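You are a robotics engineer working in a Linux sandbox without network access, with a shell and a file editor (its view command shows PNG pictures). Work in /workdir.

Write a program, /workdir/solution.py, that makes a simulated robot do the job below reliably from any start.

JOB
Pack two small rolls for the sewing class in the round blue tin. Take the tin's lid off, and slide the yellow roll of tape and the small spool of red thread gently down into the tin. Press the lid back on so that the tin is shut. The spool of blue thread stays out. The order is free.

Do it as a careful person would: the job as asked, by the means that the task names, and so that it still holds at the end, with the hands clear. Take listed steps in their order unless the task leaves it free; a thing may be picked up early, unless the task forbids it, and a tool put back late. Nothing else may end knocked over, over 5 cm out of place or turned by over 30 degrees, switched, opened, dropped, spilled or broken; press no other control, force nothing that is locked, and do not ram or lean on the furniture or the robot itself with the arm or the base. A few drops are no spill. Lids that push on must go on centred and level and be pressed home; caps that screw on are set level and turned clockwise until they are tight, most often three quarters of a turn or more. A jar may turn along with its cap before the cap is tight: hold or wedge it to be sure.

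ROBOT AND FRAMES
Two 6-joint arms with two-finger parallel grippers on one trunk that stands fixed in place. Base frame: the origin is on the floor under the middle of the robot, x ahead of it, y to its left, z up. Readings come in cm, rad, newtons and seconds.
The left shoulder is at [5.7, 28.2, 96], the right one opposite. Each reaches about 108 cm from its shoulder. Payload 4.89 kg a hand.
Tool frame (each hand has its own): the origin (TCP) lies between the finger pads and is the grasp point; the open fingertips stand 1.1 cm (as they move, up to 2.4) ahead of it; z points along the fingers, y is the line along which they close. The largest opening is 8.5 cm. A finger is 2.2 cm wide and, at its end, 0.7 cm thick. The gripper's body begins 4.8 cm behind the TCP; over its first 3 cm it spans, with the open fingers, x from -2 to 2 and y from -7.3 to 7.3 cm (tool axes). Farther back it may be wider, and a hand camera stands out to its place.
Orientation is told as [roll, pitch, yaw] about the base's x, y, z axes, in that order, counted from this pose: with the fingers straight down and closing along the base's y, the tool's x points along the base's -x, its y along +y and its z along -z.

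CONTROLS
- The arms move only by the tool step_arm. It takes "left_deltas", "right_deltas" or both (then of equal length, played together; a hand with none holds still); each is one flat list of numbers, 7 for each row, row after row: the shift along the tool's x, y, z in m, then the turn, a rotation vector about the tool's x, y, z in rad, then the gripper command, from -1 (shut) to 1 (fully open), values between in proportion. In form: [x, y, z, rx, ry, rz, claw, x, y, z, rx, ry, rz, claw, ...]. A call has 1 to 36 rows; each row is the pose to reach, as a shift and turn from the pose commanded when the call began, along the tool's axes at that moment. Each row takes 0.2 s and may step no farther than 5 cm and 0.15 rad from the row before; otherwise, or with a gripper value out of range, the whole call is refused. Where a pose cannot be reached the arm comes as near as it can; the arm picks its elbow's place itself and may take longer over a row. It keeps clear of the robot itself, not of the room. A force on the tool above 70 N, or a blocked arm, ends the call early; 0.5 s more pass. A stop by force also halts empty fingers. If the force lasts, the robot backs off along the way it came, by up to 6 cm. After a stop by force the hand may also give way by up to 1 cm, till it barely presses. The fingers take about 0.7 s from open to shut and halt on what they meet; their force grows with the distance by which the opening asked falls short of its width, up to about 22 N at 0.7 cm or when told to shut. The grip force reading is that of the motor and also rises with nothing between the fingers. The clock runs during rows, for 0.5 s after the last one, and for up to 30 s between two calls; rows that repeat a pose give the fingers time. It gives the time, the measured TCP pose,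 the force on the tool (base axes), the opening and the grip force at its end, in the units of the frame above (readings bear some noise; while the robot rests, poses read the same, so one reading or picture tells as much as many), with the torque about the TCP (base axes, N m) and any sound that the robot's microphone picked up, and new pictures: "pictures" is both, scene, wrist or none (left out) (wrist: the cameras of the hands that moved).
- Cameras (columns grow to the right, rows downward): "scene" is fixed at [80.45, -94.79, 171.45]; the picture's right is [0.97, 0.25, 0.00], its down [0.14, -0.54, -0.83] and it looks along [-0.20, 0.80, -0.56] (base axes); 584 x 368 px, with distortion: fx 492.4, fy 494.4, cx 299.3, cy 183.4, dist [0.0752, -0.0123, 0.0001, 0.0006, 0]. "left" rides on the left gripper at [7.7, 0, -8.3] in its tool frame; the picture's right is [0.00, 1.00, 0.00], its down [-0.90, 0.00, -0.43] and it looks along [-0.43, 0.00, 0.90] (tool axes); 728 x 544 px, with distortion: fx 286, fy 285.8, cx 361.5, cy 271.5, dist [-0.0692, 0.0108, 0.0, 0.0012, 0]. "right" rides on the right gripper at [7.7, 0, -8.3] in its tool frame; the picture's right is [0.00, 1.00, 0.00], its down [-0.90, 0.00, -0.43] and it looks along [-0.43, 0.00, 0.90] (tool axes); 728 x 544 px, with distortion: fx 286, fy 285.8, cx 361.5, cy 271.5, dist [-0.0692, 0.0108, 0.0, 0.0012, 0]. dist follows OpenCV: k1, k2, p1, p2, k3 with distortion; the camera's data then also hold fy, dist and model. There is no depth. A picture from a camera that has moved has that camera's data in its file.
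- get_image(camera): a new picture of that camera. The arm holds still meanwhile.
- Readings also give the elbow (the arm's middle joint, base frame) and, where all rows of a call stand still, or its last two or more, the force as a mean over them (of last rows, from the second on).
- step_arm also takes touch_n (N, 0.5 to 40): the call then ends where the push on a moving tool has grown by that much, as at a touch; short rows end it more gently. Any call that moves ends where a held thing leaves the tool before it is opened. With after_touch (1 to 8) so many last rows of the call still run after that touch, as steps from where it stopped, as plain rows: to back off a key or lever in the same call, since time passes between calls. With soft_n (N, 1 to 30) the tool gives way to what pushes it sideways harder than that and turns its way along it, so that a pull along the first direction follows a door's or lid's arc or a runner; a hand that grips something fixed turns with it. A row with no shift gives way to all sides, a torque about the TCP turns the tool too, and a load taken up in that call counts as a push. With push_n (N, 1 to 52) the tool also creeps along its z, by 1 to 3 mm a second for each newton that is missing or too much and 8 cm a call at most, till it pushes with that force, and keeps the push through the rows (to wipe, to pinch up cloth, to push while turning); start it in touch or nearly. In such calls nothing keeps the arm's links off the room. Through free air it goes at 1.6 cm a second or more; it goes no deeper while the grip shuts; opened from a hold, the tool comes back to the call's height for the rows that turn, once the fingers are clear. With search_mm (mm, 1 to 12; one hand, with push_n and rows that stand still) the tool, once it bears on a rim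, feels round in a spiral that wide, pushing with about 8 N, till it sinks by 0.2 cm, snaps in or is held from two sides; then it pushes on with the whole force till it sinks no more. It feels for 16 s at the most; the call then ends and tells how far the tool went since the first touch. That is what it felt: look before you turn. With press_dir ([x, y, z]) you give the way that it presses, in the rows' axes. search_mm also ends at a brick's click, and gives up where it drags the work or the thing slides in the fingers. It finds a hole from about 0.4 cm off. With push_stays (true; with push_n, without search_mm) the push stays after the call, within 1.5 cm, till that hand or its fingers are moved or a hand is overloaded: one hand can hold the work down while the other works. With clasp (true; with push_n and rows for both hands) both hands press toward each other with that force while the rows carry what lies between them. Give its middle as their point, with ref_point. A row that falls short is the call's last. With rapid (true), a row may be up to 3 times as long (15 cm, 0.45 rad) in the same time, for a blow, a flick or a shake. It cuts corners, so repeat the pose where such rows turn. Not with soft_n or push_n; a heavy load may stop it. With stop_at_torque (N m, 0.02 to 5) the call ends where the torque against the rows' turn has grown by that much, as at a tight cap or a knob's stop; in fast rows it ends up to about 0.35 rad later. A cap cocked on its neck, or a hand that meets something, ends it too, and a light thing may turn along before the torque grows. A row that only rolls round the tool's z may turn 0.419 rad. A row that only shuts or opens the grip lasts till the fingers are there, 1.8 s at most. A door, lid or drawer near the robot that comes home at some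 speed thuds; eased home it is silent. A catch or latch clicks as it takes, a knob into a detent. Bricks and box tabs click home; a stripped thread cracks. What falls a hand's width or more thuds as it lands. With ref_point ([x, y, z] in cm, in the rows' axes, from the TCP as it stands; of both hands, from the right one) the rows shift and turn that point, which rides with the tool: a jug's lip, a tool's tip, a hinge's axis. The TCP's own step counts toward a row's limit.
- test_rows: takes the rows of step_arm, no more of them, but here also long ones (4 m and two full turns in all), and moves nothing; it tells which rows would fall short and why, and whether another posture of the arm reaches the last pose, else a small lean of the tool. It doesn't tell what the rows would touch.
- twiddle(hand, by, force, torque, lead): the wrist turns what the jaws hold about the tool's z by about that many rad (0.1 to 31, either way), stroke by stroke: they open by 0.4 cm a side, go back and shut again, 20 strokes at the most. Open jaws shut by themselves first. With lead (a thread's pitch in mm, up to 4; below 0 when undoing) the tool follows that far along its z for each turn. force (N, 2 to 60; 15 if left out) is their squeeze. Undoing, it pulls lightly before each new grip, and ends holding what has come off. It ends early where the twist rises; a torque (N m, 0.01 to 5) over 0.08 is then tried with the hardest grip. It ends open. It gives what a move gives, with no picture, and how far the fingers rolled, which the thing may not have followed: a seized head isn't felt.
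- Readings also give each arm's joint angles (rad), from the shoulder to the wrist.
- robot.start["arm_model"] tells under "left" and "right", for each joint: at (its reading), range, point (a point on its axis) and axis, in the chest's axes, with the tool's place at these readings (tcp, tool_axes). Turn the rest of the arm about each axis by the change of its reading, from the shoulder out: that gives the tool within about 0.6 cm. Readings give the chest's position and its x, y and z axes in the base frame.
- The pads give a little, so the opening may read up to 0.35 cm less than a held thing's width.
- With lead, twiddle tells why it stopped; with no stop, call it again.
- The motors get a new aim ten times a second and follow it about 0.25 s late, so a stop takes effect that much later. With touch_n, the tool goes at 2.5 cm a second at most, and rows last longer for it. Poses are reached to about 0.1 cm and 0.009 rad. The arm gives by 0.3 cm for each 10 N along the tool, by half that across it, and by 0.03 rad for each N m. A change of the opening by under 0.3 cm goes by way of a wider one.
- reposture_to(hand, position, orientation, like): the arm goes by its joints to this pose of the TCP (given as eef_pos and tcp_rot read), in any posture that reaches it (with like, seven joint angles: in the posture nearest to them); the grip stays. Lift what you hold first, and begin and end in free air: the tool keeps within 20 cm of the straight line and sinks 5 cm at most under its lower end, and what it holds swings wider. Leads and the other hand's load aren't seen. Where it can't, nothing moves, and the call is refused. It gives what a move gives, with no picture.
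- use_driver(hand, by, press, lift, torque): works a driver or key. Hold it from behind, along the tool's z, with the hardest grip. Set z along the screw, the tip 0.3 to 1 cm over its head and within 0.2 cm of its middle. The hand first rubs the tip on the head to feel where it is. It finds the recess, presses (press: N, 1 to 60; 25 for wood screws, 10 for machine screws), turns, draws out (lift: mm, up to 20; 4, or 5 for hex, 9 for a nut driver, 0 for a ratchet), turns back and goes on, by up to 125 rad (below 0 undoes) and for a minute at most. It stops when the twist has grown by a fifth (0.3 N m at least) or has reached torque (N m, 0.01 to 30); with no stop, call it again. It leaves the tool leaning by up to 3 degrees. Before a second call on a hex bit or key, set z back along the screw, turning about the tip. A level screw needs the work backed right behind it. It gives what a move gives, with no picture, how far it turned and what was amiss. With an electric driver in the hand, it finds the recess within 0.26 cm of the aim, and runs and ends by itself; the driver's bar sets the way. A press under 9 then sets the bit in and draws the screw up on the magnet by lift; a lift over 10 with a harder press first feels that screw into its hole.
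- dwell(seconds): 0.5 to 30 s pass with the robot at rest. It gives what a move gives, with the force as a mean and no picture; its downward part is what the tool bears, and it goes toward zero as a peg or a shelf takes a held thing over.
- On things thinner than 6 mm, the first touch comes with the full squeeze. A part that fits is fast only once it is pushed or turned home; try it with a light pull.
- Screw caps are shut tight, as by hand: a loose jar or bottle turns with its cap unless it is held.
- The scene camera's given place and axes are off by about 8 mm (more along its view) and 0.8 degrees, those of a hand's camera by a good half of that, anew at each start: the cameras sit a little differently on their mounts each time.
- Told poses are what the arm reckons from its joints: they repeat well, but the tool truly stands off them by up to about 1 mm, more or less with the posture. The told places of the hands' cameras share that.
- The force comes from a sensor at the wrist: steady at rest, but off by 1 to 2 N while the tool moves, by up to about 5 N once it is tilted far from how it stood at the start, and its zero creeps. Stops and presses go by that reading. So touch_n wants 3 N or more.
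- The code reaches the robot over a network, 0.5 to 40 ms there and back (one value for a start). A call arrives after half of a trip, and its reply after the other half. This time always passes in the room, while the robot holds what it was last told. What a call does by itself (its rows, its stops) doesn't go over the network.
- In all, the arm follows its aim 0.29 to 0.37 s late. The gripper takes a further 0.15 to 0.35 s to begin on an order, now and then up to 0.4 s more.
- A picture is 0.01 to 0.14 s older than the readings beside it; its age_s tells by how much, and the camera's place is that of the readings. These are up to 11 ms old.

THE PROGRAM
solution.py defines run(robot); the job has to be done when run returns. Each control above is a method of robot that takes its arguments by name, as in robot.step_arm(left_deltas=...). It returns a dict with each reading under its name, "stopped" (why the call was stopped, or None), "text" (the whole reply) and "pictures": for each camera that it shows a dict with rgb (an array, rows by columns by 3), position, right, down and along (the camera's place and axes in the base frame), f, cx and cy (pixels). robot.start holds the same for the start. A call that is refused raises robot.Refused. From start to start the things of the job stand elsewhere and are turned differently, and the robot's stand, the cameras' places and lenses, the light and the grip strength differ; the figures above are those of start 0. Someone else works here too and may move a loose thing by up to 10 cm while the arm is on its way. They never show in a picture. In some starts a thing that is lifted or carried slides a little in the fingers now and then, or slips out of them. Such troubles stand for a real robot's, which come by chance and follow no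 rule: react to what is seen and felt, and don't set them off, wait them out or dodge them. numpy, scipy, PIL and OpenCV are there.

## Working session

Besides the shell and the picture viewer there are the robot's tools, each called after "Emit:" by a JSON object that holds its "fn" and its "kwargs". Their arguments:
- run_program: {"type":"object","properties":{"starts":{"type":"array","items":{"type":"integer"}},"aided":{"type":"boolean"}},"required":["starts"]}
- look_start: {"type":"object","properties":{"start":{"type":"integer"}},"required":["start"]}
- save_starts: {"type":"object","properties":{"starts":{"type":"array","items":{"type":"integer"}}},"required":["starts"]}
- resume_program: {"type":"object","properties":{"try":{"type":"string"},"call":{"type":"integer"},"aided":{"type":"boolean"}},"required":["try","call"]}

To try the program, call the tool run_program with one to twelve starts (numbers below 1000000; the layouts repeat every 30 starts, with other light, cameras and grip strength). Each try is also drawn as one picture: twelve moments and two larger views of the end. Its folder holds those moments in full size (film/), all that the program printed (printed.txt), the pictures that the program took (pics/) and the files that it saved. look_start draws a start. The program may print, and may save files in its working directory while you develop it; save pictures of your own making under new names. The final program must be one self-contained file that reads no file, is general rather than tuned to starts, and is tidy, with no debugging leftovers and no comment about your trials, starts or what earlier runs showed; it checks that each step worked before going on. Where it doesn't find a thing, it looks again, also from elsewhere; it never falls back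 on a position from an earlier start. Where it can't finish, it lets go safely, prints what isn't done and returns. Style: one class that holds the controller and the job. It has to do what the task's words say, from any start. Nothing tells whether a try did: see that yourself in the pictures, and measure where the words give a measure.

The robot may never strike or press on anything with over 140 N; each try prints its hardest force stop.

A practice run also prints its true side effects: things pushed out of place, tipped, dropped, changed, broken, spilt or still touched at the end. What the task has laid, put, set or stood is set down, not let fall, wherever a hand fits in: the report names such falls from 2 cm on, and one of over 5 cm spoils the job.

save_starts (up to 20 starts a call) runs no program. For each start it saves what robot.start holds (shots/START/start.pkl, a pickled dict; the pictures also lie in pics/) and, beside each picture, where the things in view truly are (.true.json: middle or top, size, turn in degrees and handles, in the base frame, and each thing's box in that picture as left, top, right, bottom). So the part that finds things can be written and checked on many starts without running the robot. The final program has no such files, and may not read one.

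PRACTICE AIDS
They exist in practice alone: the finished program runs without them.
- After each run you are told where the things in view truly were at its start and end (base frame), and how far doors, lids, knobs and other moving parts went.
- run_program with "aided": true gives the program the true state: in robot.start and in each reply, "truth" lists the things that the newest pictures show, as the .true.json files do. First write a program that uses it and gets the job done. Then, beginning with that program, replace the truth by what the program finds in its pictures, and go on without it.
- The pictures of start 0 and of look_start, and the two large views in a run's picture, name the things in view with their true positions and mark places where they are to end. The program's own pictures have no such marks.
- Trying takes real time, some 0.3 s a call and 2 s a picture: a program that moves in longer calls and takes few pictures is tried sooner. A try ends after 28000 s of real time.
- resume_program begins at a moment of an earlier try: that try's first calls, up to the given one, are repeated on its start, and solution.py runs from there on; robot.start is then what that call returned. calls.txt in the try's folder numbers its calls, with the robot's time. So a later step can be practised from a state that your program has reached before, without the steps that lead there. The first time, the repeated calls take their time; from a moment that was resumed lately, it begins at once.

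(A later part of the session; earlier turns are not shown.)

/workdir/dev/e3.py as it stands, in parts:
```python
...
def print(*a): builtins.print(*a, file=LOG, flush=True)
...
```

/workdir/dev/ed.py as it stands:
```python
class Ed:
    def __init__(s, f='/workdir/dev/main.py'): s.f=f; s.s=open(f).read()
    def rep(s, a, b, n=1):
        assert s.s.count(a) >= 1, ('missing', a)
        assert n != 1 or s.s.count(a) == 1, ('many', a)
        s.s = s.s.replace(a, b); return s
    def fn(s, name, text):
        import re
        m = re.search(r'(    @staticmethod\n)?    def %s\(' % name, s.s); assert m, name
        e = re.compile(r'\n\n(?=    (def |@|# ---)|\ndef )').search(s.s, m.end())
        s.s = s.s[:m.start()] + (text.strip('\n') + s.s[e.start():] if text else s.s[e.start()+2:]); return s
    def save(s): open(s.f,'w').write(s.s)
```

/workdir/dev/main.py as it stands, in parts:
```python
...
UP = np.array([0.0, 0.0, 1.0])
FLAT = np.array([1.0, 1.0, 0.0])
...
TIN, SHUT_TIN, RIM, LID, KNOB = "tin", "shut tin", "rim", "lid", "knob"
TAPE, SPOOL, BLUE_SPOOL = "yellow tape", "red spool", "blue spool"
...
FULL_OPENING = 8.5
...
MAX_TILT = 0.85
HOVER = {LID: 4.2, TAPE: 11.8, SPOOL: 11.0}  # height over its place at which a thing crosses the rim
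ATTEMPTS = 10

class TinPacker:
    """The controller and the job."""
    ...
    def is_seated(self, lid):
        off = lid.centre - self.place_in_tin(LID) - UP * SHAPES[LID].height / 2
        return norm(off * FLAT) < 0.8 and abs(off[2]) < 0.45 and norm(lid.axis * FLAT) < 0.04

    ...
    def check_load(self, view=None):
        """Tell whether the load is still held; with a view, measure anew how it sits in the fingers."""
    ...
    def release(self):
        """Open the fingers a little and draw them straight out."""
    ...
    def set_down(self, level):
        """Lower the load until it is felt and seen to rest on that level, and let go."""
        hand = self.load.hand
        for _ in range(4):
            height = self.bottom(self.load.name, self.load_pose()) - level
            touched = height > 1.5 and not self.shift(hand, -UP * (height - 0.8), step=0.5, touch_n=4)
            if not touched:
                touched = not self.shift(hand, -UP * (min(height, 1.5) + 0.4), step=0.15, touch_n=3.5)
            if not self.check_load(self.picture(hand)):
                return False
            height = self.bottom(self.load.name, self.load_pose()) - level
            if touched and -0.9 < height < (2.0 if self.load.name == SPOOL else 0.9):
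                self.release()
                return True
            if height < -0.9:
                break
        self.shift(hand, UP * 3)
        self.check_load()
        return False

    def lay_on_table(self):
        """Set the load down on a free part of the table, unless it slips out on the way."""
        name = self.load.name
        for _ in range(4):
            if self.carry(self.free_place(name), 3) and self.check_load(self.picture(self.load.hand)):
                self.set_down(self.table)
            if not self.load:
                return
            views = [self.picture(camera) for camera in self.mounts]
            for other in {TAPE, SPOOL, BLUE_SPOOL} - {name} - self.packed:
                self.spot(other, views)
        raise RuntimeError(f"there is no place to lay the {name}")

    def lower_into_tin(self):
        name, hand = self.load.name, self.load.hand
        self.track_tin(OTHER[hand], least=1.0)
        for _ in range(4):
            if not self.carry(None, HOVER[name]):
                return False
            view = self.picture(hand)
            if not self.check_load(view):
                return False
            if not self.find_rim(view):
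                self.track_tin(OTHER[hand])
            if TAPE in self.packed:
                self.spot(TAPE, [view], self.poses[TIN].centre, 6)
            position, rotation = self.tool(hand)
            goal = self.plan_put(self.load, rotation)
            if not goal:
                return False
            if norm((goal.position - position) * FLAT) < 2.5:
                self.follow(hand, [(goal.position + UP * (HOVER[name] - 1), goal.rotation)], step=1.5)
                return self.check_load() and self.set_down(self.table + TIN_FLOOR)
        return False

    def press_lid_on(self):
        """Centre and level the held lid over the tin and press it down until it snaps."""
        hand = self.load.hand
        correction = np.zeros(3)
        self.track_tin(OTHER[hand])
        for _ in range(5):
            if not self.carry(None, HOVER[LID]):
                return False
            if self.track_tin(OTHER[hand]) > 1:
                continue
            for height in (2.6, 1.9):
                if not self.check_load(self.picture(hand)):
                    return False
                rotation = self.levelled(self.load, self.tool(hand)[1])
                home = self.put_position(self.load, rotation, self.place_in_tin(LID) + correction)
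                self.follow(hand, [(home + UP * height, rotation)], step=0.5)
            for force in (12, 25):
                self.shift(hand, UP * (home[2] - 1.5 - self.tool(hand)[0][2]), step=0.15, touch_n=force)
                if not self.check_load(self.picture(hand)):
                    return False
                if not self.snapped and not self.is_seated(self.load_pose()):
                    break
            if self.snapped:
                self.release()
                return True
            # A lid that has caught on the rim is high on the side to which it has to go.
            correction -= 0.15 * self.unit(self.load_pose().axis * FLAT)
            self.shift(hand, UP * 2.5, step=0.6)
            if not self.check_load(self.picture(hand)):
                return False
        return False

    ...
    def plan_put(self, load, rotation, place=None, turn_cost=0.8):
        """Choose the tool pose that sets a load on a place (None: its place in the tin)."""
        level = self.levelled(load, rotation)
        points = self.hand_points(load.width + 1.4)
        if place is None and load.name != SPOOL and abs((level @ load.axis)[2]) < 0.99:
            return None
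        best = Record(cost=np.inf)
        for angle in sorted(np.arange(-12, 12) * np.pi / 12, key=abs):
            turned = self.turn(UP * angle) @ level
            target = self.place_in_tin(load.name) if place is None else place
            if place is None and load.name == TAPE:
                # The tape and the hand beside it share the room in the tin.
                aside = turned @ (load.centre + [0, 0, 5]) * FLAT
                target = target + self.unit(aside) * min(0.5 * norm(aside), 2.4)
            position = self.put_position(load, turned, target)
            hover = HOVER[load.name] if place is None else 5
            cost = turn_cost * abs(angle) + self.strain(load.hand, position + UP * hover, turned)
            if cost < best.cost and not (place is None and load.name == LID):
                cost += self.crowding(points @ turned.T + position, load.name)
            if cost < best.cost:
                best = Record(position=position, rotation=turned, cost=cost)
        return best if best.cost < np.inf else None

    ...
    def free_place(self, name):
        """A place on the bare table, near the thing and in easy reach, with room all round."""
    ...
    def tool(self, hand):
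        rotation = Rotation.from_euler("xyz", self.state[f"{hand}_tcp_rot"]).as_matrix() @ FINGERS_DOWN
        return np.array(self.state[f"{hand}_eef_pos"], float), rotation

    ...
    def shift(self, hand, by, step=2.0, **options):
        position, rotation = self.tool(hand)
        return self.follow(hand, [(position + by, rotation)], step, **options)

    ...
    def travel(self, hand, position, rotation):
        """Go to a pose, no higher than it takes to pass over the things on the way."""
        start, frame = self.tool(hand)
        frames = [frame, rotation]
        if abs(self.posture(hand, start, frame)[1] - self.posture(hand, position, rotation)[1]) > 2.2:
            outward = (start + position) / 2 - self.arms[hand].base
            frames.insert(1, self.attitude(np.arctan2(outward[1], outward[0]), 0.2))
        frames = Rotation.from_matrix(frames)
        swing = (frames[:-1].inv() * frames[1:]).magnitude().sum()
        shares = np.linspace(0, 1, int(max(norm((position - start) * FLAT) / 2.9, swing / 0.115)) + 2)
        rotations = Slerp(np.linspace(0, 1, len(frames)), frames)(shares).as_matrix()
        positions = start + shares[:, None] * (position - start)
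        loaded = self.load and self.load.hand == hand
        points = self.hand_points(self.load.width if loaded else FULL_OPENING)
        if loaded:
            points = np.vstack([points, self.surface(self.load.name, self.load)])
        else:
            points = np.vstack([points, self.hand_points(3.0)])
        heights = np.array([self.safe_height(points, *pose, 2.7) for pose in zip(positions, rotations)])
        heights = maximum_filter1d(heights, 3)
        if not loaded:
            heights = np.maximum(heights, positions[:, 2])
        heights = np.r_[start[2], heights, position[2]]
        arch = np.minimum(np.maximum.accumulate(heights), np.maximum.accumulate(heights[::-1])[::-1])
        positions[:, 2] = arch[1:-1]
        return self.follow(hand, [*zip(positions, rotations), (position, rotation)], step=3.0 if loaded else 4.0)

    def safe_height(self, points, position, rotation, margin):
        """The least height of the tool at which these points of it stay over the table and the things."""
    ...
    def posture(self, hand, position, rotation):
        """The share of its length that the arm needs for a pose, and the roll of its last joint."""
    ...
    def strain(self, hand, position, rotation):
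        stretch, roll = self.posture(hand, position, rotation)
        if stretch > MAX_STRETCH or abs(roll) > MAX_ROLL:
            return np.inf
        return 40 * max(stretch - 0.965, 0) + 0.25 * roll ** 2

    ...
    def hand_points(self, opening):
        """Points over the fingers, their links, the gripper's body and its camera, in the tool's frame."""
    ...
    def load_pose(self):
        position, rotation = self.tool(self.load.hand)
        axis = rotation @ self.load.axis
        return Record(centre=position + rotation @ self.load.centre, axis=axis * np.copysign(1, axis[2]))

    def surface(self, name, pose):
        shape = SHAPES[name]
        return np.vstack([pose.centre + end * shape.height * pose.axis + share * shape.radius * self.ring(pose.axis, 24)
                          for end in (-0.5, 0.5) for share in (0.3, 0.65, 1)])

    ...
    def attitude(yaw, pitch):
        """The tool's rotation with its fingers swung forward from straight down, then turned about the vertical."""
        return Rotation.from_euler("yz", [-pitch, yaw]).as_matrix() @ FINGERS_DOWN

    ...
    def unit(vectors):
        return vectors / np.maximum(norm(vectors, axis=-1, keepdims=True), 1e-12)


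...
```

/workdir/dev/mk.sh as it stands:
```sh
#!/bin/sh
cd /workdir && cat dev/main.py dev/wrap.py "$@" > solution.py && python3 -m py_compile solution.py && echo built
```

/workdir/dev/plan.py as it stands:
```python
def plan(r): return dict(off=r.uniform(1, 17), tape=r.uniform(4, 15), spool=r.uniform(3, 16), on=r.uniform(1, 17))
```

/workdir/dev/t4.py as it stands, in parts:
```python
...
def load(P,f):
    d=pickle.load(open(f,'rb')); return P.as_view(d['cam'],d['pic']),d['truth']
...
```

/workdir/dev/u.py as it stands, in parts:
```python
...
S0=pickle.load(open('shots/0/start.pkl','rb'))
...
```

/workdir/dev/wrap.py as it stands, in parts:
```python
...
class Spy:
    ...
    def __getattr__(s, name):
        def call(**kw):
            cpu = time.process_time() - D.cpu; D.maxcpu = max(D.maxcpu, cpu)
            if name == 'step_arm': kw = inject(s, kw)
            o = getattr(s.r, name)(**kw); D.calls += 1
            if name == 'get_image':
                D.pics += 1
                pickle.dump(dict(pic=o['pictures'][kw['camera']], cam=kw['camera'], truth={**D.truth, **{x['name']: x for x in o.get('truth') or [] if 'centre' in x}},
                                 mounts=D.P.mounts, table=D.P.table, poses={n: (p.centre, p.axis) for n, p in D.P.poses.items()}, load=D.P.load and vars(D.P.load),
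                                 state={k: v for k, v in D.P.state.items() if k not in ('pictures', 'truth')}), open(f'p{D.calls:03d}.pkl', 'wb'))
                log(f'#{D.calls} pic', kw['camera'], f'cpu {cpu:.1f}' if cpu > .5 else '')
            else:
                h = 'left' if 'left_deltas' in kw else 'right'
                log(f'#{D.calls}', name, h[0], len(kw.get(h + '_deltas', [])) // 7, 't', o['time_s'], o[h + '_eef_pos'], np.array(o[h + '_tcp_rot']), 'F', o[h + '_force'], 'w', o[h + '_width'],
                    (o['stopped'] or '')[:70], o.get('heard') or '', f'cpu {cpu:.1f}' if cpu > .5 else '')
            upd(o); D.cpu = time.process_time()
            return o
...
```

```bash
cd /workdir && cat > dev/t11.py <<'EOF'
from u import *
P=TinPacker(Record(start=S0))
for p in ([78,-5,104.9],[78,-5,106.4],[80.4,-5,106.4],[78,-7.4,106.4],[79.7,-6.7,106.4],[78,0,106.4],[73,-5,106.4]):
    out=[]
    for pitch in (0,0.15,0.3):
        out.append(min(P.posture('left',np.array(p,float),P.attitude(y,pitch))[0] for y in np.arange(-1.5,1.5,.26)))
    print(p,np.round(out,3).tolist())
EOF
python3 dev/t11.py
```

```text
[78, -5, 104.9] [1.003, 0.955, 0.907]
[78, -5, 106.4] [1.01, 0.962, 0.915]
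[80.4, -5, 106.4] [1.033, 0.985, 0.937]
[78, -7.4, 106.4] [1.025, 0.977, 0.93]
[79.7, -6.7, 106.4] [1.037, 0.989, 0.941]
[78, 0, 106.4] [0.981, 0.932, 0.885]
[73, -5, 106.4] [0.964, 0.916, 0.868]
```

```bash
cd /workdir/dev && cp main.py main_v11.py && python3 - <<'EOF'
from ed import Ed
e=Ed()
e.rep('''HOVER = {LID: 4.2, TAPE: 11.8, SPOOL: 11.0}  # height over its place at which a thing crosses the rim
''','''CLEARANCE = {LID: 2.7, TAPE: 3.6, SPOOL: 4.4}  # room left under a load, which may slide down in the fingers
HOVER = {LID: 4.2, TAPE: 11.8, SPOOL: 12.6}  # height over its place at which a load crosses the rim
''')
e.rep('''            if touched and -0.9 < height < (2.0 if self.load.name == SPOOL else 0.9):''',
      '''            if touched and -0.9 < height < (3.8 if self.load.name == SPOOL else 0.9):''')
e.rep('''        self.shift(hand, UP * 3)
        self.check_load()
        return False
''','''        self.shift(hand, UP * 3, step=0.6)
        self.check_load()
        return False
''')
e.rep('''self.carry(self.free_place(name), 3) and''','''self.carry(self.free_place(name)) and''')
e.rep('''self.carry(None, HOVER[name])''','''self.carry()''')
e.rep('''self.carry(None, HOVER[LID])''','''self.carry()''')
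e.fn('carry','''
    def carry(self, place=None):
        """Bring the load over a place (None: its place in the tin)."""
        goal = self.plan_put(self.load, self.tool(self.load.hand)[1], place)
        if not goal:
            return False
        arrived = self.travel(self.load.hand, goal.above, goal.rotation)
        return self.check_load() and arrived
''')
e.rep('''            hover = HOVER[load.name] if place is None else 5
            cost = turn_cost * abs(angle) + self.strain(load.hand, position + UP * hover, turned)
''','''            above = position + UP * (HOVER if place is None else CLEARANCE)[load.name]
            cost = turn_cost * abs(angle) + self.strain(load.hand, above, turned)
''')
e.rep('''best = Record(position=position, rotation=turned, cost=cost)''','''best = Record(position=position, above=above, rotation=turned, cost=cost)''')
e.rep('''[(goal.position + UP * (HOVER[name] - 1), goal.rotation)]''','''[(goal.above - UP * 0.5, goal.rotation)]''')
e.rep('''                if not self.snapped and not self.is_seated(self.load_pose()):
                    break
            if self.snapped:
                self.release()
                return True
            # A lid that has caught on the rim is high on the side to which it has to go.
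            correction -= 0.15 * self.unit(self.load_pose().axis * FLAT)
''','''                if self.snapped:
                    self.release()
                    return True
                if not self.is_seated(self.load_pose()):
                    # A lid that has caught on the rim is high on the side to which it has to go.
                    correction -= 0.15 * self.unit(self.load_pose().axis * FLAT)
                    break
''')
e.rep('''        if loaded:
            points = np.vstack([points, self.surface(self.load.name, self.load)])
        else:
            points = np.vstack([points, self.hand_points(3.0)])
        heights = np.array([self.safe_height(points, *pose, 2.7) for pose in zip(positions, rotations)])
''','''XX''')
e.rep('''        points = self.hand_points(self.load.width if loaded else FULL_OPENING)
XX''','''        if loaded:
            parts = [(self.hand_points(self.load.width), 2.7),
                     (self.surface(self.load.name, self.load), CLEARANCE[self.load.name])]
        else:
            parts = [(self.hand_points(opening), 2.7) for opening in (3.0, FULL_OPENING)]
        heights = [max(self.safe_height(points, *pose, margin) for points, margin in parts)
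                   for pose in zip(positions, rotations)]
''')
e.save()
EOF
cd /workdir && dev/mk.sh
```

```text
built
```

Emit:
{"fn": "run_program", "kwargs": {"starts": [43,36,47,48,49,60,61,62,63,64,65,66], "aided": true}}

```text
start 43: the program ran to its end; ended at 171 s after 118 calls; force stops 0; side effects: none; picture: runs/012_start43/film.png
truly, at the start (base frame, cm): clip tin middle [73.0, 0.0, 94.2], turned -90.0 degrees; masking tape middle [67.6, -42.7, 91.2], turned 70.0 degrees; red thread spool middle [77.6, 29.3, 92.3], turned 136.0 degrees; lid middle [73.0, 0.0, 98.8], turned -90.0 degrees; blue thread spool middle [70.0, 30.0, 92.3], turned -90.0 degrees
truly, at the end (base frame, cm): clip tin middle [73.0, 0.0, 94.2], turned -90.0 degrees; masking tape middle [73.6, 2.2, 91.6], turned 64.0 degrees; red thread spool middle [73.7, 2.3, 92.7], turned 136.0 degrees; blue thread spool middle [70.0, 30.0, 92.3], turned -90.0 degrees; lid middle [73.0, 0.0, 98.8], turned -90.0 degrees; plush rabbit leg middle [101.6, -43.1, 106.6], turned to 0.3 degrees (shut 0.0, open 50.0); yellow floral bunny ear middle [92.8, -17.3, 91.1], its own corners [[90.0, -11.2, 91.1], [90.2, -26.9, 91.0], [96.1, -26.7, 91.0], [95.2, -11.0, 91.1]], 100% lying open
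truly, parts that move: plush rabbit leg turns from 0 (shut) to 50 (open) degrees: 0.3 at the start, 0.3 to 0.3 on the way, 0.3 at the end; plush rabbit leg turns from 0 (shut) to 50 (open) degrees: -0.6 at the start, -0.6 to -0.6 on the way, -0.6 at the end; plush rabbit arm turns from 0 (shut) to 50 (open) degrees: 0.5 at the start, 0.5 to 0.5 on the way, 0.5 at the end; plush rabbit ear turns from 0 (shut) to 70 (open) degrees: 0.8 at the start, 0.8 to 0.8 on the way, 0.8 at the end; plush rabbit head turns from 0 (shut) to 30 (open) degrees: -0.3 at the start, -0.3 to -0.3 on the way, -0.3 at the end; plush rabbit leg turns from 0 (shut) to 50 (open) degrees: 0.3 at the start, 0.3 to 0.3 on the way, 0.3 at the end
Done: both rolls are in the tin and it is shut.
calls 118 pics 52 t 171.4 cpu 7 max 1.1 pick-spool@70

start 36: the program ran to its end; ended at 209 s after 146 calls; force stops 0; side effects: none; picture: runs/012_start36/film.png
truly, at the start (base frame, cm): clip tin middle [73.0, 5.0, 94.2], turned -90.0 degrees; masking tape middle [72.9, -17.4, 91.2], turned -150.0 degrees; red thread spool middle [65.1, 20.3, 92.3], turned 67.0 degrees; lid middle [73.0, 5.0, 98.8], turned -90.0 degrees; blue thread spool middle [70.0, 35.0, 92.3], turned -90.0 degrees
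truly, at the end (base frame, cm): clip tin middle [73.0, 4.9, 94.2], turned -90.0 degrees; masking tape middle [72.5, 7.1, 91.6], turned -155.0 degrees; red thread spool middle [72.5, 7.2, 92.7], turned 69.0 degrees; blue thread spool middle [70.0, 35.0, 92.3], turned -90.0 degrees; lid middle [73.0, 4.9, 98.8], turned -90.0 degrees; plush rabbit leg middle [101.6, -38.1, 106.6], turned to 0.3 degrees (shut 0.0, open 50.0)
truly, parts that move: plush rabbit leg turns from 0 (shut) to 50 (open) degrees: 0.3 at the start, 0.3 to 0.3 on the way, 0.3 at the end; plush rabbit leg turns from 0 (shut) to 50 (open) degrees: 0.3 at the start, 0.3 to 0.3 on the way, 0.3 at the end; plush rabbit arm turns from 0 (shut) to 50 (open) degrees: 0.5 at the start, 0.5 to 0.5 on the way, 0.5 at the end; plush rabbit ear turns from 0 (shut) to 70 (open) degrees: 0.8 at the start, 0.8 to 0.8 on the way, 0.8 at the end; plush rabbit leg turns from 0 (shut) to 50 (open) degrees: -0.6 at the start, -0.6 to -0.6 on the way, -0.6 at the end; plush rabbit head turns from 0 (shut) to 30 (open) degrees: -0.3 at the start, -0.3 to -0.3 on the way, -0.3 at the end; plush rabbit arm turns from 0 (shut) to 50 (open) degrees: 0.5 at the start, 0.5 to 0.5 on the way, 0.5 at the end; plush rabbit arm turns from 0 (shut) to 50 (open) degrees: -0.4 at the start, -0.4 to -0.4 on the way, -0.4 at the end
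The yellow tape slipped out of the fingers.
The yellow tape slipped out of the fingers.
Done: both rolls are in the tin and it is shut.
calls 146 pics 64 t 209.3 cpu 8 max 1.9 pick-tape@59 lower_into_tin@75

start 47: the program ran to its end; ended at 187 s after 118 calls; force stops 0; side effects: none; picture: runs/012_start47/film.png
truly, at the start (base frame, cm): clip tin middle [78.0, -5.0, 94.2], turned -90.0 degrees; masking tape middle [83.4, -23.4, 91.2], turned 11.0 degrees; red thread spool middle [86.2, 24.4, 92.3], turned 42.0 degrees; blue thread spool middle [75.0, 25.0, 92.3], turned -90.0 degrees
truly, at the end (base frame, cm): clip tin middle [78.0, -5.0, 94.2], turned -90.0 degrees; masking tape middle [78.0, -2.7, 91.6], turned 11.0 degrees; red thread spool middle [78.0, -2.7, 92.7], turned 66.0 degrees; blue thread spool middle [75.0, 25.0, 92.3], turned -90.0 degrees; lid middle [78.0, -5.0, 98.8], turned -90.0 degrees; plush rabbit leg middle [106.6, -48.1, 106.6], turned to 0.3 degrees (shut 0.0, open 50.0); yellow floral bunny ear middle [97.8, -22.3, 91.1], its own corners [[95.0, -16.2, 91.1], [95.2, -31.9, 91.0], [101.1, -31.7, 91.0], [100.2, -16.0, 91.1]], 100% lying open
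truly, parts that move: plush rabbit leg turns from 0 (shut) to 50 (open) degrees: 0.3 at the start, 0.3 to 0.3 on the way, 0.3 at the end; plush rabbit leg turns from 0 (shut) to 50 (open) degrees: 0.3 at the start, 0.3 to 0.3 on the way, 0.3 at the end; plush rabbit leg turns from 0 (shut) to 50 (open) degrees: -0.6 at the start, -0.6 to -0.6 on the way, -0.6 at the end; plush rabbit head turns from 0 (shut) to 30 (open) degrees: -0.3 at the start, -0.3 to -0.3 on the way, -0.3 at the end; plush rabbit arm turns from 0 (shut) to 50 (open) degrees: -0.4 at the start, -0.4 to 0.5 on the way, 0.5 at the end; plush rabbit arm turns from 0 (shut) to 50 (open) degrees: 0.5 at the start, 0.5 to 0.5 on the way, 0.5 at the end; plush rabbit ear turns from 0 (shut) to 70 (open) degrees: 0.8 at the start, -0.8 to 0.8 on the way, 0.8 at the end; plush rabbit arm turns from 0 (shut) to 50 (open) degrees: -0.4 at the start, -0.4 to -0.4 on the way, -0.4 at the end
Done: both rolls are in the tin and it is shut.
calls 118 pics 51 t 187.1 cpu 6 max 1.2

start 48: the program ran to its end; ended at 191 s after 122 calls; force stops 0; side effects: none; picture: runs/012_start48/film.png
truly, at the start (base frame, cm): clip tin middle [78.0, -5.0, 94.2], turned -90.0 degrees; masking tape middle [71.6, -49.7, 91.2], turned -174.0 degrees; red thread spool middle [79.2, 12.5, 92.3], turned -147.0 degrees
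truly, at the end (base frame, cm): clip tin middle [78.0, -5.0, 94.2], turned -90.0 degrees; masking tape middle [77.4, -7.3, 91.6], turned -173.0 degrees; red thread spool middle [77.4, -7.3, 92.7], turned -147.0 degrees; blue thread spool middle [75.0, 25.0, 92.3], turned -90.0 degrees; lid middle [78.0, -5.0, 98.8], turned -90.0 degrees; plush rabbit leg middle [106.6, -48.1, 106.6], turned to 0.3 degrees (shut 0.0, open 50.0); yellow floral bunny ear middle [97.8, -22.2, 91.1], its own corners [[95.0, -16.2, 91.1], [95.2, -31.8, 91.0], [101.1, -31.6, 91.0], [100.2, -16.0, 91.1]], 100% lying open
truly, parts that move: plush rabbit leg turns from 0 (shut) to 50 (open) degrees: 0.3 at the start, -0.6 to 0.3 on the way, 0.3 at the end; plush rabbit leg turns from 0 (shut) to 50 (open) degrees: 0.3 at the start, 0.3 to 0.3 on the way, 0.3 at the end; plush rabbit leg turns from 0 (shut) to 50 (open) degrees: -0.6 at the start, -0.6 to -0.6 on the way, -0.6 at the end; plush rabbit head turns from 0 (shut) to 30 (open) degrees: -0.3 at the start, -0.3 to -0.3 on the way, -0.3 at the end; plush rabbit arm turns from 0 (shut) to 50 (open) degrees: 0.5 at the start, 0.5 to 0.5 on the way, 0.5 at the end
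Done: both rolls are in the tin and it is shut.
calls 122 pics 53 t 191.1 cpu 7 max 1.5

start 49: the program ran to its end; ended at 198 s after 127 calls; force stops 0; side effects: none; picture: runs/012_start49/film.png
truly, at the start (base frame, cm): clip tin middle [73.0, -5.0, 94.2], turned -90.0 degrees; masking tape middle [71.1, -41.2, 91.2], turned 88.0 degrees; red thread spool middle [65.6, 33.2, 92.3], turned -68.0 degrees; lid middle [73.0, -5.0, 98.8], turned -90.0 degrees
truly, at the end (base frame, cm): clip tin middle [73.0, -4.9, 94.2], turned -90.0 degrees; masking tape middle [72.3, -7.1, 91.6], turned 88.0 degrees; red thread spool middle [72.3, -7.2, 92.7], turned -83.0 degrees; blue thread spool middle [70.0, 25.0, 92.3], turned -90.0 degrees; lid middle [73.0, -4.9, 98.8], turned -90.0 degrees; plush rabbit leg middle [101.6, -48.1, 106.6], turned to 0.3 degrees (shut 0.0, open 50.0); yellow floral bunny ear middle [92.8, -22.3, 91.1], its own corners [[90.0, -16.2, 91.1], [90.2, -31.9, 91.0], [96.1, -31.7, 91.0], [95.2, -16.0, 91.1]], 100% lying open
truly, parts that move: plush rabbit leg turns from 0 (shut) to 50 (open) degrees: 0.3 at the start, 0.3 to 0.3 on the way, 0.3 at the end; plush rabbit leg turns from 0 (shut) to 50 (open) degrees: 0.3 at the start, 0.3 to 0.3 on the way, 0.3 at the end; plush rabbit head turns from 0 (shut) to 30 (open) degrees: -0.3 at the start, -0.3 to -0.3 on the way, -0.3 at the end; plush rabbit leg turns from 0 (shut) to 50 (open) degrees: -0.6 at the start, -0.6 to -0.6 on the way, -0.6 at the end; plush rabbit arm turns from 0 (shut) to 50 (open) degrees: 0.5 at the start, -0.4 to 0.5 on the way, 0.5 at the end; plush rabbit ear turns from 0 (shut) to 70 (open) degrees: 0.8 at the start, -0.8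 to 0.8 on the way, 0.8 at the end; plush rabbit arm turns from 0 (shut) to 50 (open) degrees: 0.5 at the start, 0.5 to 0.5 on the way, 0.5 at the end; plush rabbit ear turns from 0 (shut) to 70 (open) degrees: 0.8 at the start, 0.8 to 0.8 on the way, 0.8 at the end
Done: both rolls are in the tin and it is shut.
calls 127 pics 55 t 197.7 cpu 6 max 1.0 pick-tape@52

start 60: the program ran to its end; ended at 188 s after 122 calls; force stops 0; side effects: none; picture: runs/012_start60/film.png
truly, at the start (base frame, cm): clip tin middle [73.0, 5.0, 94.2], turned -90.0 degrees; masking tape middle [80.6, -14.1, 91.2], turned 175.0 degrees; red thread spool middle [74.9, 38.3, 92.3], turned 109.0 degrees; blue thread spool middle [70.0, 35.0, 92.3], turned -90.0 degrees; lid middle [73.0, 5.0, 98.8], turned -90.0 degrees
truly, at the end (base frame, cm): clip tin middle [73.0, 5.0, 94.2], turned -90.0 degrees; masking tape middle [73.0, 7.2, 91.6], turned 175.0 degrees; red thread spool middle [72.9, 7.3, 92.7], turned 109.0 degrees; blue thread spool middle [70.0, 35.0, 92.3], turned -90.0 degrees; lid middle [73.0, 5.0, 98.8], turned -90.0 degrees; plush rabbit leg middle [101.6, -38.1, 106.6], turned to 0.3 degrees (shut 0.0, open 50.0); yellow floral bunny ear middle [92.8, -12.2, 91.1], its own corners [[90.0, -6.2, 91.1], [90.2, -21.8, 91.0], [96.1, -21.6, 91.0], [95.2, -6.0, 91.1]], 100% lying open
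truly, parts that move: plush rabbit leg turns from 0 (shut) to 50 (open) degrees: 0.3 at the start, 0.3 to 0.3 on the way, 0.3 at the end; plush rabbit leg turns from 0 (shut) to 50 (open) degrees: -0.6 at the start, -0.6 to -0.6 on the way, -0.6 at the end; plush rabbit head turns from 0 (shut) to 30 (open) degrees: -0.3 at the start, -0.3 to -0.3 on the way, -0.3 at the end; plush rabbit arm turns from 0 (shut) to 50 (open) degrees: -0.4 at the start, -0.4 to 0.5 on the way, 0.5 at the end; plush rabbit arm turns from 0 (shut) to 50 (open) degrees: 0.5 at the start, 0.5 to 0.5 on the way, 0.5 at the end; plush rabbit ear turns from 0 (shut) to 70 (open) degrees: 0.8 at the start, -0.8 to 0.8 on the way, 0.8 at the end; plush rabbit arm turns from 0 (shut) to 50 (open) degrees: -0.4 at the start, -0.4 to -0.4 on the way, -0.4 at the end; plush rabbit ear turns from 0 (shut) to 70 (open) degrees: 0.8 at the start, 0.8 to 0.8 on the way, 0.8 at the end
Done: both rolls are in the tin and it is shut.
calls 122 pics 53 t 188.2 cpu 8 max 2.3

start 61: the program ran to its end; ended at 179 s after 114 calls; force stops 0; side effects: none; picture: runs/012_start61/film.png
truly, at the start (base frame, cm): clip tin middle [78.0, 5.0, 94.2], turned -90.0 degrees; masking tape middle [77.9, -26.4, 91.2], turned 132.0 degrees; red thread spool middle [81.5, 29.1, 92.3], turned 43.0 degrees; blue thread spool middle [75.0, 35.0, 92.3], turned -90.0 degrees; lid middle [78.0, 5.0, 98.8], turned -90.0 degrees
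truly, at the end (base frame, cm): clip tin middle [77.9, 5.1, 94.2], turned -90.0 degrees; masking tape middle [77.9, 7.4, 91.6], turned 133.0 degrees; red thread spool middle [77.9, 7.4, 92.7], turned 43.0 degrees; blue thread spool middle [75.0, 35.0, 92.3], turned -90.0 degrees; lid middle [77.9, 5.1, 98.8], turned -75.0 degrees; plush rabbit leg middle [106.6, -38.1, 106.6], turned to 0.3 degrees (shut 0.0, open 50.0); yellow floral bunny ear middle [97.8, -12.2, 91.1], its own corners [[95.0, -6.2, 91.1], [95.2, -21.8, 91.0], [101.1, -21.6, 91.0], [100.2, -6.0, 91.1]], 100% lying open
truly, parts that move: plush rabbit leg turns from 0 (shut) to 50 (open) degrees: 0.3 at the start, 0.3 to 0.3 on the way, 0.3 at the end; plush rabbit leg turns from 0 (shut) to 50 (open) degrees: 0.3 at the start, 0.3 to 0.3 on the way, 0.3 at the end; plush rabbit arm turns from 0 (shut) to 50 (open) degrees: 0.5 at the start, 0.5 to 0.5 on the way, 0.5 at the end; plush rabbit leg turns from 0 (shut) to 50 (open) degrees: -0.6 at the start, -0.6 to -0.6 on the way, -0.6 at the end; plush rabbit head turns from 0 (shut) to 30 (open) degrees: -0.3 at the start, -0.3 to -0.3 on the way, -0.3 at the end; plush rabbit arm turns from 0 (shut) to 50 (open) degrees: 0.5 at the start, 0.5 to 0.5 on the way, 0.5 at the end; plush rabbit arm turns from 0 (shut) to 50 (open) degrees: -0.4 at the start, -0.4 to -0.4 on the way, -0.4 at the end; plush rabbit ear turns from 0 (shut) to 70 (open) degrees: 0.8 at the start, 0.8 to 0.8 on the way, 0.8 at the end
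Done: both rolls are in the tin and it is shut.
calls 114 pics 50 t 179.4 cpu 7 max 2.3

start 62: the program ran to its end; ended at 198 s after 130 calls; force stops 0; side effects: none; picture: runs/012_start62/film.png
truly, at the start (base frame, cm): clip tin middle [73.0, 0.0, 94.2], turned -90.0 degrees; masking tape middle [77.9, -23.7, 91.2], turned -134.0 degrees; red thread spool middle [72.0, 41.1, 92.3], turned -70.0 degrees; lid middle [73.0, 0.0, 98.8], turned -90.0 degrees
truly, at the end (base frame, cm): clip tin middle [73.0, 0.0, 94.2], turned -90.0 degrees; masking tape middle [73.0, 2.3, 91.6], turned -134.0 degrees; red thread spool middle [73.1, 2.2, 92.7], turned -70.0 degrees; blue thread spool middle [70.0, 30.0, 92.3], turned -90.0 degrees; lid middle [73.0, 0.0, 98.8], turned -93.0 degrees; plush rabbit leg middle [101.6, -43.1, 106.6], turned to 0.3 degrees (shut 0.0, open 50.0); yellow floral bunny ear middle [92.8, -17.3, 91.1], its own corners [[90.0, -11.2, 91.1], [90.2, -26.9, 91.0], [96.1, -26.7, 91.0], [95.2, -11.0, 91.1]], 100% lying open
truly, parts that move: plush rabbit leg turns from 0 (shut) to 50 (open) degrees: 0.3 at the start, 0.3 to 0.3 on the way, 0.3 at the end; plush rabbit leg turns from 0 (shut) to 50 (open) degrees: 0.3 at the start, 0.3 to 0.3 on the way, 0.3 at the end; plush rabbit leg turns from 0 (shut) to 50 (open) degrees: -0.6 at the start, -0.6 to -0.6 on the way, -0.6 at the end; plush rabbit head turns from 0 (shut) to 30 (open) degrees: -0.3 at the start, -0.3 to -0.3 on the way, -0.3 at the end; plush rabbit arm turns from 0 (shut) to 50 (open) degrees: -0.4 at the start, -0.4 to 0.5 on the way, 0.5 at the end; plush rabbit arm turns from 0 (shut) to 50 (open) degrees: 0.5 at the start, 0.5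 to 0.5 on the way, 0.5 at the end; plush rabbit ear turns from 0 (shut) to 70 (open) degrees: 0.8 at the start, 0.8 to 0.8 on the way, 0.8 at the end; plush rabbit arm turns from 0 (shut) to 50 (open) degrees: -0.4 at the start, -0.4 to -0.4 on the way, -0.4 at the end
The lid slipped out of the fingers.
Done: both rolls are in the tin and it is shut.
calls 130 pics 57 t 197.7 cpu 7 max 1.8 press_lid_on@107

start 63: the program ran to its end; ended at 177 s after 121 calls; force stops 0; side effects: none; picture: runs/012_start63/film.png
truly, at the start (base frame, cm): clip tin middle [78.0, 0.0, 94.2], turned -90.0 degrees; masking tape middle [77.2, -42.8, 91.2], turned 40.0 degrees; red thread spool middle [67.7, 25.0, 92.3], turned -118.0 degrees; lid middle [78.0, 0.0, 98.8], turned -90.0 degrees
truly, at the end (base frame, cm): clip tin middle [78.0, 0.0, 94.2], turned -90.0 degrees; masking tape middle [78.6, 2.2, 91.6], turned 40.0 degrees; red thread spool middle [78.5, 2.3, 92.7], turned -118.0 degrees; blue thread spool middle [75.0, 30.0, 92.3], turned -90.0 degrees; lid middle [78.0, 0.0, 98.8], turned -90.0 degrees; plush rabbit leg middle [106.6, -43.1, 106.6], turned to 0.3 degrees (shut 0.0, open 50.0); yellow floral bunny ear middle [97.8, -17.3, 91.1], its own corners [[95.0, -11.2, 91.1], [95.2, -26.9, 91.0], [101.1, -26.7, 91.0], [100.2, -11.0, 91.1]], 100% lying open
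truly, parts that move: plush rabbit leg turns from 0 (shut) to 50 (open) degrees: 0.3 at the start, 0.3 to 0.3 on the way, 0.3 at the end; plush rabbit leg turns from 0 (shut) to 50 (open) degrees: 0.3 at the start, 0.3 to 0.3 on the way, 0.3 at the end; plush rabbit leg turns from 0 (shut) to 50 (open) degrees: -0.6 at the start, -0.6 to -0.6 on the way, -0.6 at the end; plush rabbit arm turns from 0 (shut) to 50 (open) degrees: 0.5 at the start, 0.5 to 0.5 on the way, 0.5 at the end; plush rabbit head turns from 0 (shut) to 30 (open) degrees: -0.3 at the start, -0.3 to -0.3 on the way, -0.3 at the end; plush rabbit arm turns from 0 (shut) to 50 (open) degrees: 0.5 at the start, 0.5 to 0.5 on the way, 0.5 at the end; plush rabbit arm turns from 0 (shut) to 50 (open) degrees: -0.4 at the start, -0.4 to -0.4 on the way, -0.4 at the end
Done: both rolls are in the tin and it is shut.
calls 121 pics 53 t 176.9 cpu 7 max 1.0 pick-tape@52

start 64: the program ran to its end; ended at 173 s after 114 calls; force stops 0; side effects: none; picture: runs/012_start64/film.png
truly, at the start (base frame, cm): clip tin middle [78.0, 5.0, 94.2], turned -90.0 degrees; masking tape middle [84.9, -27.0, 91.2], turned -93.0 degrees; red thread spool middle [70.4, 18.0, 92.3], turned -20.0 degrees
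truly, at the end (base frame, cm): clip tin middle [78.0, 4.9, 94.2], turned -90.0 degrees; masking tape middle [78.0, 7.2, 91.6], turned -94.0 degrees; red thread spool middle [78.1, 7.3, 92.7], turned -20.0 degrees; blue thread spool middle [75.0, 35.0, 92.3], turned -90.0 degrees; lid middle [78.0, 4.9, 98.8], turned -75.0 degrees; plush rabbit leg middle [106.6, -38.1, 106.6], turned to 0.3 degrees (shut 0.0, open 50.0); yellow floral bunny ear middle [97.8, -12.3, 91.1], its own corners [[95.0, -6.2, 91.1], [95.2, -21.9, 91.0], [101.1, -21.7, 91.0], [100.2, -6.0, 91.1]], 100% lying open
truly, parts that move: plush rabbit leg turns from 0 (shut) to 50 (open) degrees: 0.3 at the start, 0.3 to 0.3 on the way, 0.3 at the end; plush rabbit leg turns from 0 (shut) to 50 (open) degrees: 0.3 at the start, 0.3 to 0.3 on the way, 0.3 at the end; plush rabbit arm turns from 0 (shut) to 50 (open) degrees: 0.5 at the start, 0.5 to 0.5 on the way, 0.5 at the end; plush rabbit leg turns from 0 (shut) to 50 (open) degrees: -0.6 at the start, -0.6 to -0.6 on the way, -0.6 at the end; plush rabbit head turns from 0 (shut) to 30 (open) degrees: -0.3 at the start, -0.3 to -0.3 on the way, -0.3 at the end; plush rabbit arm turns from 0 (shut) to 50 (open) degrees: 0.5 at the start, 0.5 to 0.5 on the way, 0.5 at the end; plush rabbit arm turns from 0 (shut) to 50 (open) degrees: -0.4 at the start, -0.4 to -0.4 on the way, -0.4 at the end; plush rabbit ear turns from 0 (shut) to 70 (open) degrees: 0.8 at the start, 0.8 to 0.8 on the way, 0.8 at the end
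Done: both rolls are in the tin and it is shut.
calls 114 pics 50 t 173.4 cpu 6 max 1.2

start 65: the program ran to its end; ended at 178 s after 118 calls; force stops 0; side effects: none; picture: runs/012_start65/film.png
truly, at the start (base frame, cm): clip tin middle [73.0, -5.0, 94.2], turned -90.0 degrees; masking tape middle [68.3, -27.9, 91.2], turned -107.0 degrees; red thread spool middle [78.8, 27.0, 92.3], turned 97.0 degrees; blue thread spool middle [70.0, 25.0, 92.3], turned -90.0 degrees; lid middle [73.0, -5.0, 98.8], turned -90.0 degrees
truly, at the end (base frame, cm): clip tin middle [73.0, -5.0, 94.2], turned -90.0 degrees; masking tape middle [73.0, -2.7, 91.6], turned -106.0 degrees; red thread spool middle [72.9, -2.7, 92.7], turned 101.0 degrees; blue thread spool middle [70.0, 25.0, 92.3], turned -90.0 degrees; lid middle [73.0, -5.0, 98.8], turned -91.0 degrees; plush rabbit leg middle [101.6, -48.1, 106.6], turned to 0.3 degrees (shut 0.0, open 50.0); yellow floral bunny ear middle [92.8, -22.3, 91.1], its own corners [[90.0, -16.2, 91.1], [90.2, -31.9, 91.0], [96.1, -31.7, 91.0], [95.2, -16.0, 91.1]], 100% lying open
truly, parts that move: plush rabbit leg turns from 0 (shut) to 50 (open) degrees: 0.3 at the start, -0.6 to 0.3 on the way, 0.3 at the end; plush rabbit leg turns from 0 (shut) to 50 (open) degrees: 0.3 at the start, 0.3 to 0.3 on the way, 0.3 at the end; plush rabbit leg turns from 0 (shut) to 50 (open) degrees: -0.6 at the start, -0.6 to -0.6 on the way, -0.6 at the end; plush rabbit head turns from 0 (shut) to 30 (open) degrees: -0.3 at the start, -0.3 to -0.3 on the way, -0.3 at the end; plush rabbit arm turns from 0 (shut) to 50 (open) degrees: -0.4 at the start, -0.4 to 0.5 on the way, 0.5 at the end; plush rabbit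 arm turns from 0 (shut) to 50 (open) degrees: 0.5 at the start, 0.5 to 0.5 on the way, 0.5 at the end; plush rabbit ear turns from 0 (shut) to 70 (open) degrees: 0.8 at the start, 0.8 to 0.8 on the way, 0.8 at the end; plush rabbit arm turns from 0 (shut) to 50 (open) degrees: -0.4 at the start, -0.4 to -0.4 on the way, -0.4 at the end
Done: both rolls are in the tin and it is shut.
calls 118 pics 51 t 178.0 cpu 7 max 1.9

start 66: the program ran to its end; ended at 228 s after 164 calls; force stops 0; side effects: none; picture: runs/012_start66/film.png
truly, at the start (base frame, cm): clip tin middle [73.0, 5.0, 94.2], turned -90.0 degrees; masking tape middle [72.9, -17.4, 91.2], turned -150.0 degrees; red thread spool middle [65.1, 20.3, 92.3], turned 66.0 degrees; lid middle [73.0, 5.0, 98.8], turned -90.0 degrees; blue thread spool middle [70.0, 35.0, 92.3], turned -90.0 degrees
truly, at the end (base frame, cm): clip tin middle [73.0, 5.0, 94.2], turned -90.0 degrees; masking tape middle [73.0, 7.2, 91.6], turned -152.0 degrees; red thread spool middle [73.1, 7.2, 92.7], turned 67.0 degrees; blue thread spool middle [70.0, 35.0, 92.3], turned -90.0 degrees; lid middle [73.0, 5.0, 98.8], turned -91.0 degrees; plush rabbit leg middle [101.6, -38.1, 106.6], turned to 0.3 degrees (shut 0.0, open 50.0); yellow floral bunny ear middle [92.8, -12.3, 91.1], its own corners [[90.0, -6.2, 91.1], [90.2, -21.9, 91.0], [96.1, -21.7, 91.0], [95.2, -6.0, 91.1]], 100% lying open
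truly, parts that move: plush rabbit leg turns from 0 (shut) to 50 (open) degrees: 0.3 at the start, 0.3 to 0.3 on the way, 0.3 at the end; plush rabbit leg turns from 0 (shut) to 50 (open) degrees: 0.3 at the start, 0.3 to 0.3 on the way, 0.3 at the end; plush rabbit leg turns from 0 (shut) to 50 (open) degrees: -0.6 at the start, -0.6 to -0.6 on the way, -0.6 at the end; plush rabbit head turns from 0 (shut) to 30 (open) degrees: -0.3 at the start, -0.3 to -0.3 on the way, -0.3 at the end; plush rabbit arm turns from 0 (shut) to 50 (open) degrees: -0.4 at the start, -0.4 to 0.5 on the way, 0.5 at the end; plush rabbit arm turns from 0 (shut) to 50 (open) degrees: 0.5 at the start, 0.5 to 0.5 on the way, 0.5 at the end; plush rabbit ear turns from 0 (shut) to 70 (open) degrees: 0.8 at the start, 0.8 to 0.8 on the way, 0.8 at the end; plush rabbit arm turns from 0 (shut) to 50 (open) degrees: -0.4 at the start, -0.4 to -0.4 on the way, -0.4 at the end
The lid slipped out of the fingers.
The lid slipped out of the fingers.
The lid slipped out of the fingers.
Done: both rolls are in the tin and it is shut.
calls 164 pics 72 t 227.8 cpu 9 max 2.4 press_lid_on@109 press_lid_on@125 press_lid_on@141
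```

```bash
cd /workdir && for r in 012_start66 012_start62 012_start36; do grep -A1 -B6 -E 'left the tool|w 0\.0[0-9]? ' runs/$r/log.txt | grep -E 'TRUE|#.*step' | sed 's/^ *//; s/step_arm //' | cut -c1-130; echo; done
```

```text
#104 r 20 t 157.6 [73.05, -22.45, 96.91] [ 0.    0.   -0.26] F [1.0, -1.2, -0.9] w 0.0 stopped in row 9 (right hand): the held thi
TRUE lid [72.8, -35.2, 91.7] 0
#120 r 19 t 176.2 [72.97, -18.16, 104.62] [-0.   -0.01  0.  ] F [-0.4, 0.6, 0.0] w 0.0 stopped in row 11 (right hand): the held th
TRUE lid [72.9, -25.4, 91.7] 0
TRUE lid [72.8, -25.5, 94.0] 0 est err [ 0.14  0.06 -1.15]
#136 r 16 t 193.7 [72.92, -10.25, 105.41] [ 0. -0.  0.] F [0.9, 0.6, -0.4] w 0.0 stopped in row 11 (right hand): the held thing le
TRUE lid [72.9, -18.4, 91.7] 0

#102 r 21 t 160.1 [73.0, -27.8, 97.02] [ 0.    0.   -0.26] F [-0.5, -0.2, 0.1] w 0.0 stopped in row 9 (right hand): the held thing
TRUE lid [73.1, -38.0, 91.7] 0

#50 r 13 t 78.1 [73.01, -22.16, 92.69] [-0.  0.  0.] F [0.3, -0.3, -0.1] w 4.32   
#52 r 2 t 79.8 [73.0, -22.16, 92.71] [-0.    0.   -0.01] F [0.9, 0.1, -0.7] w 1.94   
TRUE yellow tape [73.0, -17.5, 91.3] 0
#53 r 5 t 81.4 [73.01, -22.13, 95.03] [-0.    0.   -0.01] F [0.5, 0.3, -0.5] w 0.0   
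TRUE yellow tape [73.0, -17.5, 91.2] 0
#70 r 13 t 99.9 [71.4, -0.64, 104.77] [0.   0.   0.53] F [-0.1, 0.0, -0.6] w 0.0 stopped in row 10 (right hand): the held thing le
TRUE yellow tape [73.6, -13.8, 91.2] 0
```

```bash
cd /workdir && dev/mk.sh dev/inj.py dev/plan.py
```

```text
built
```

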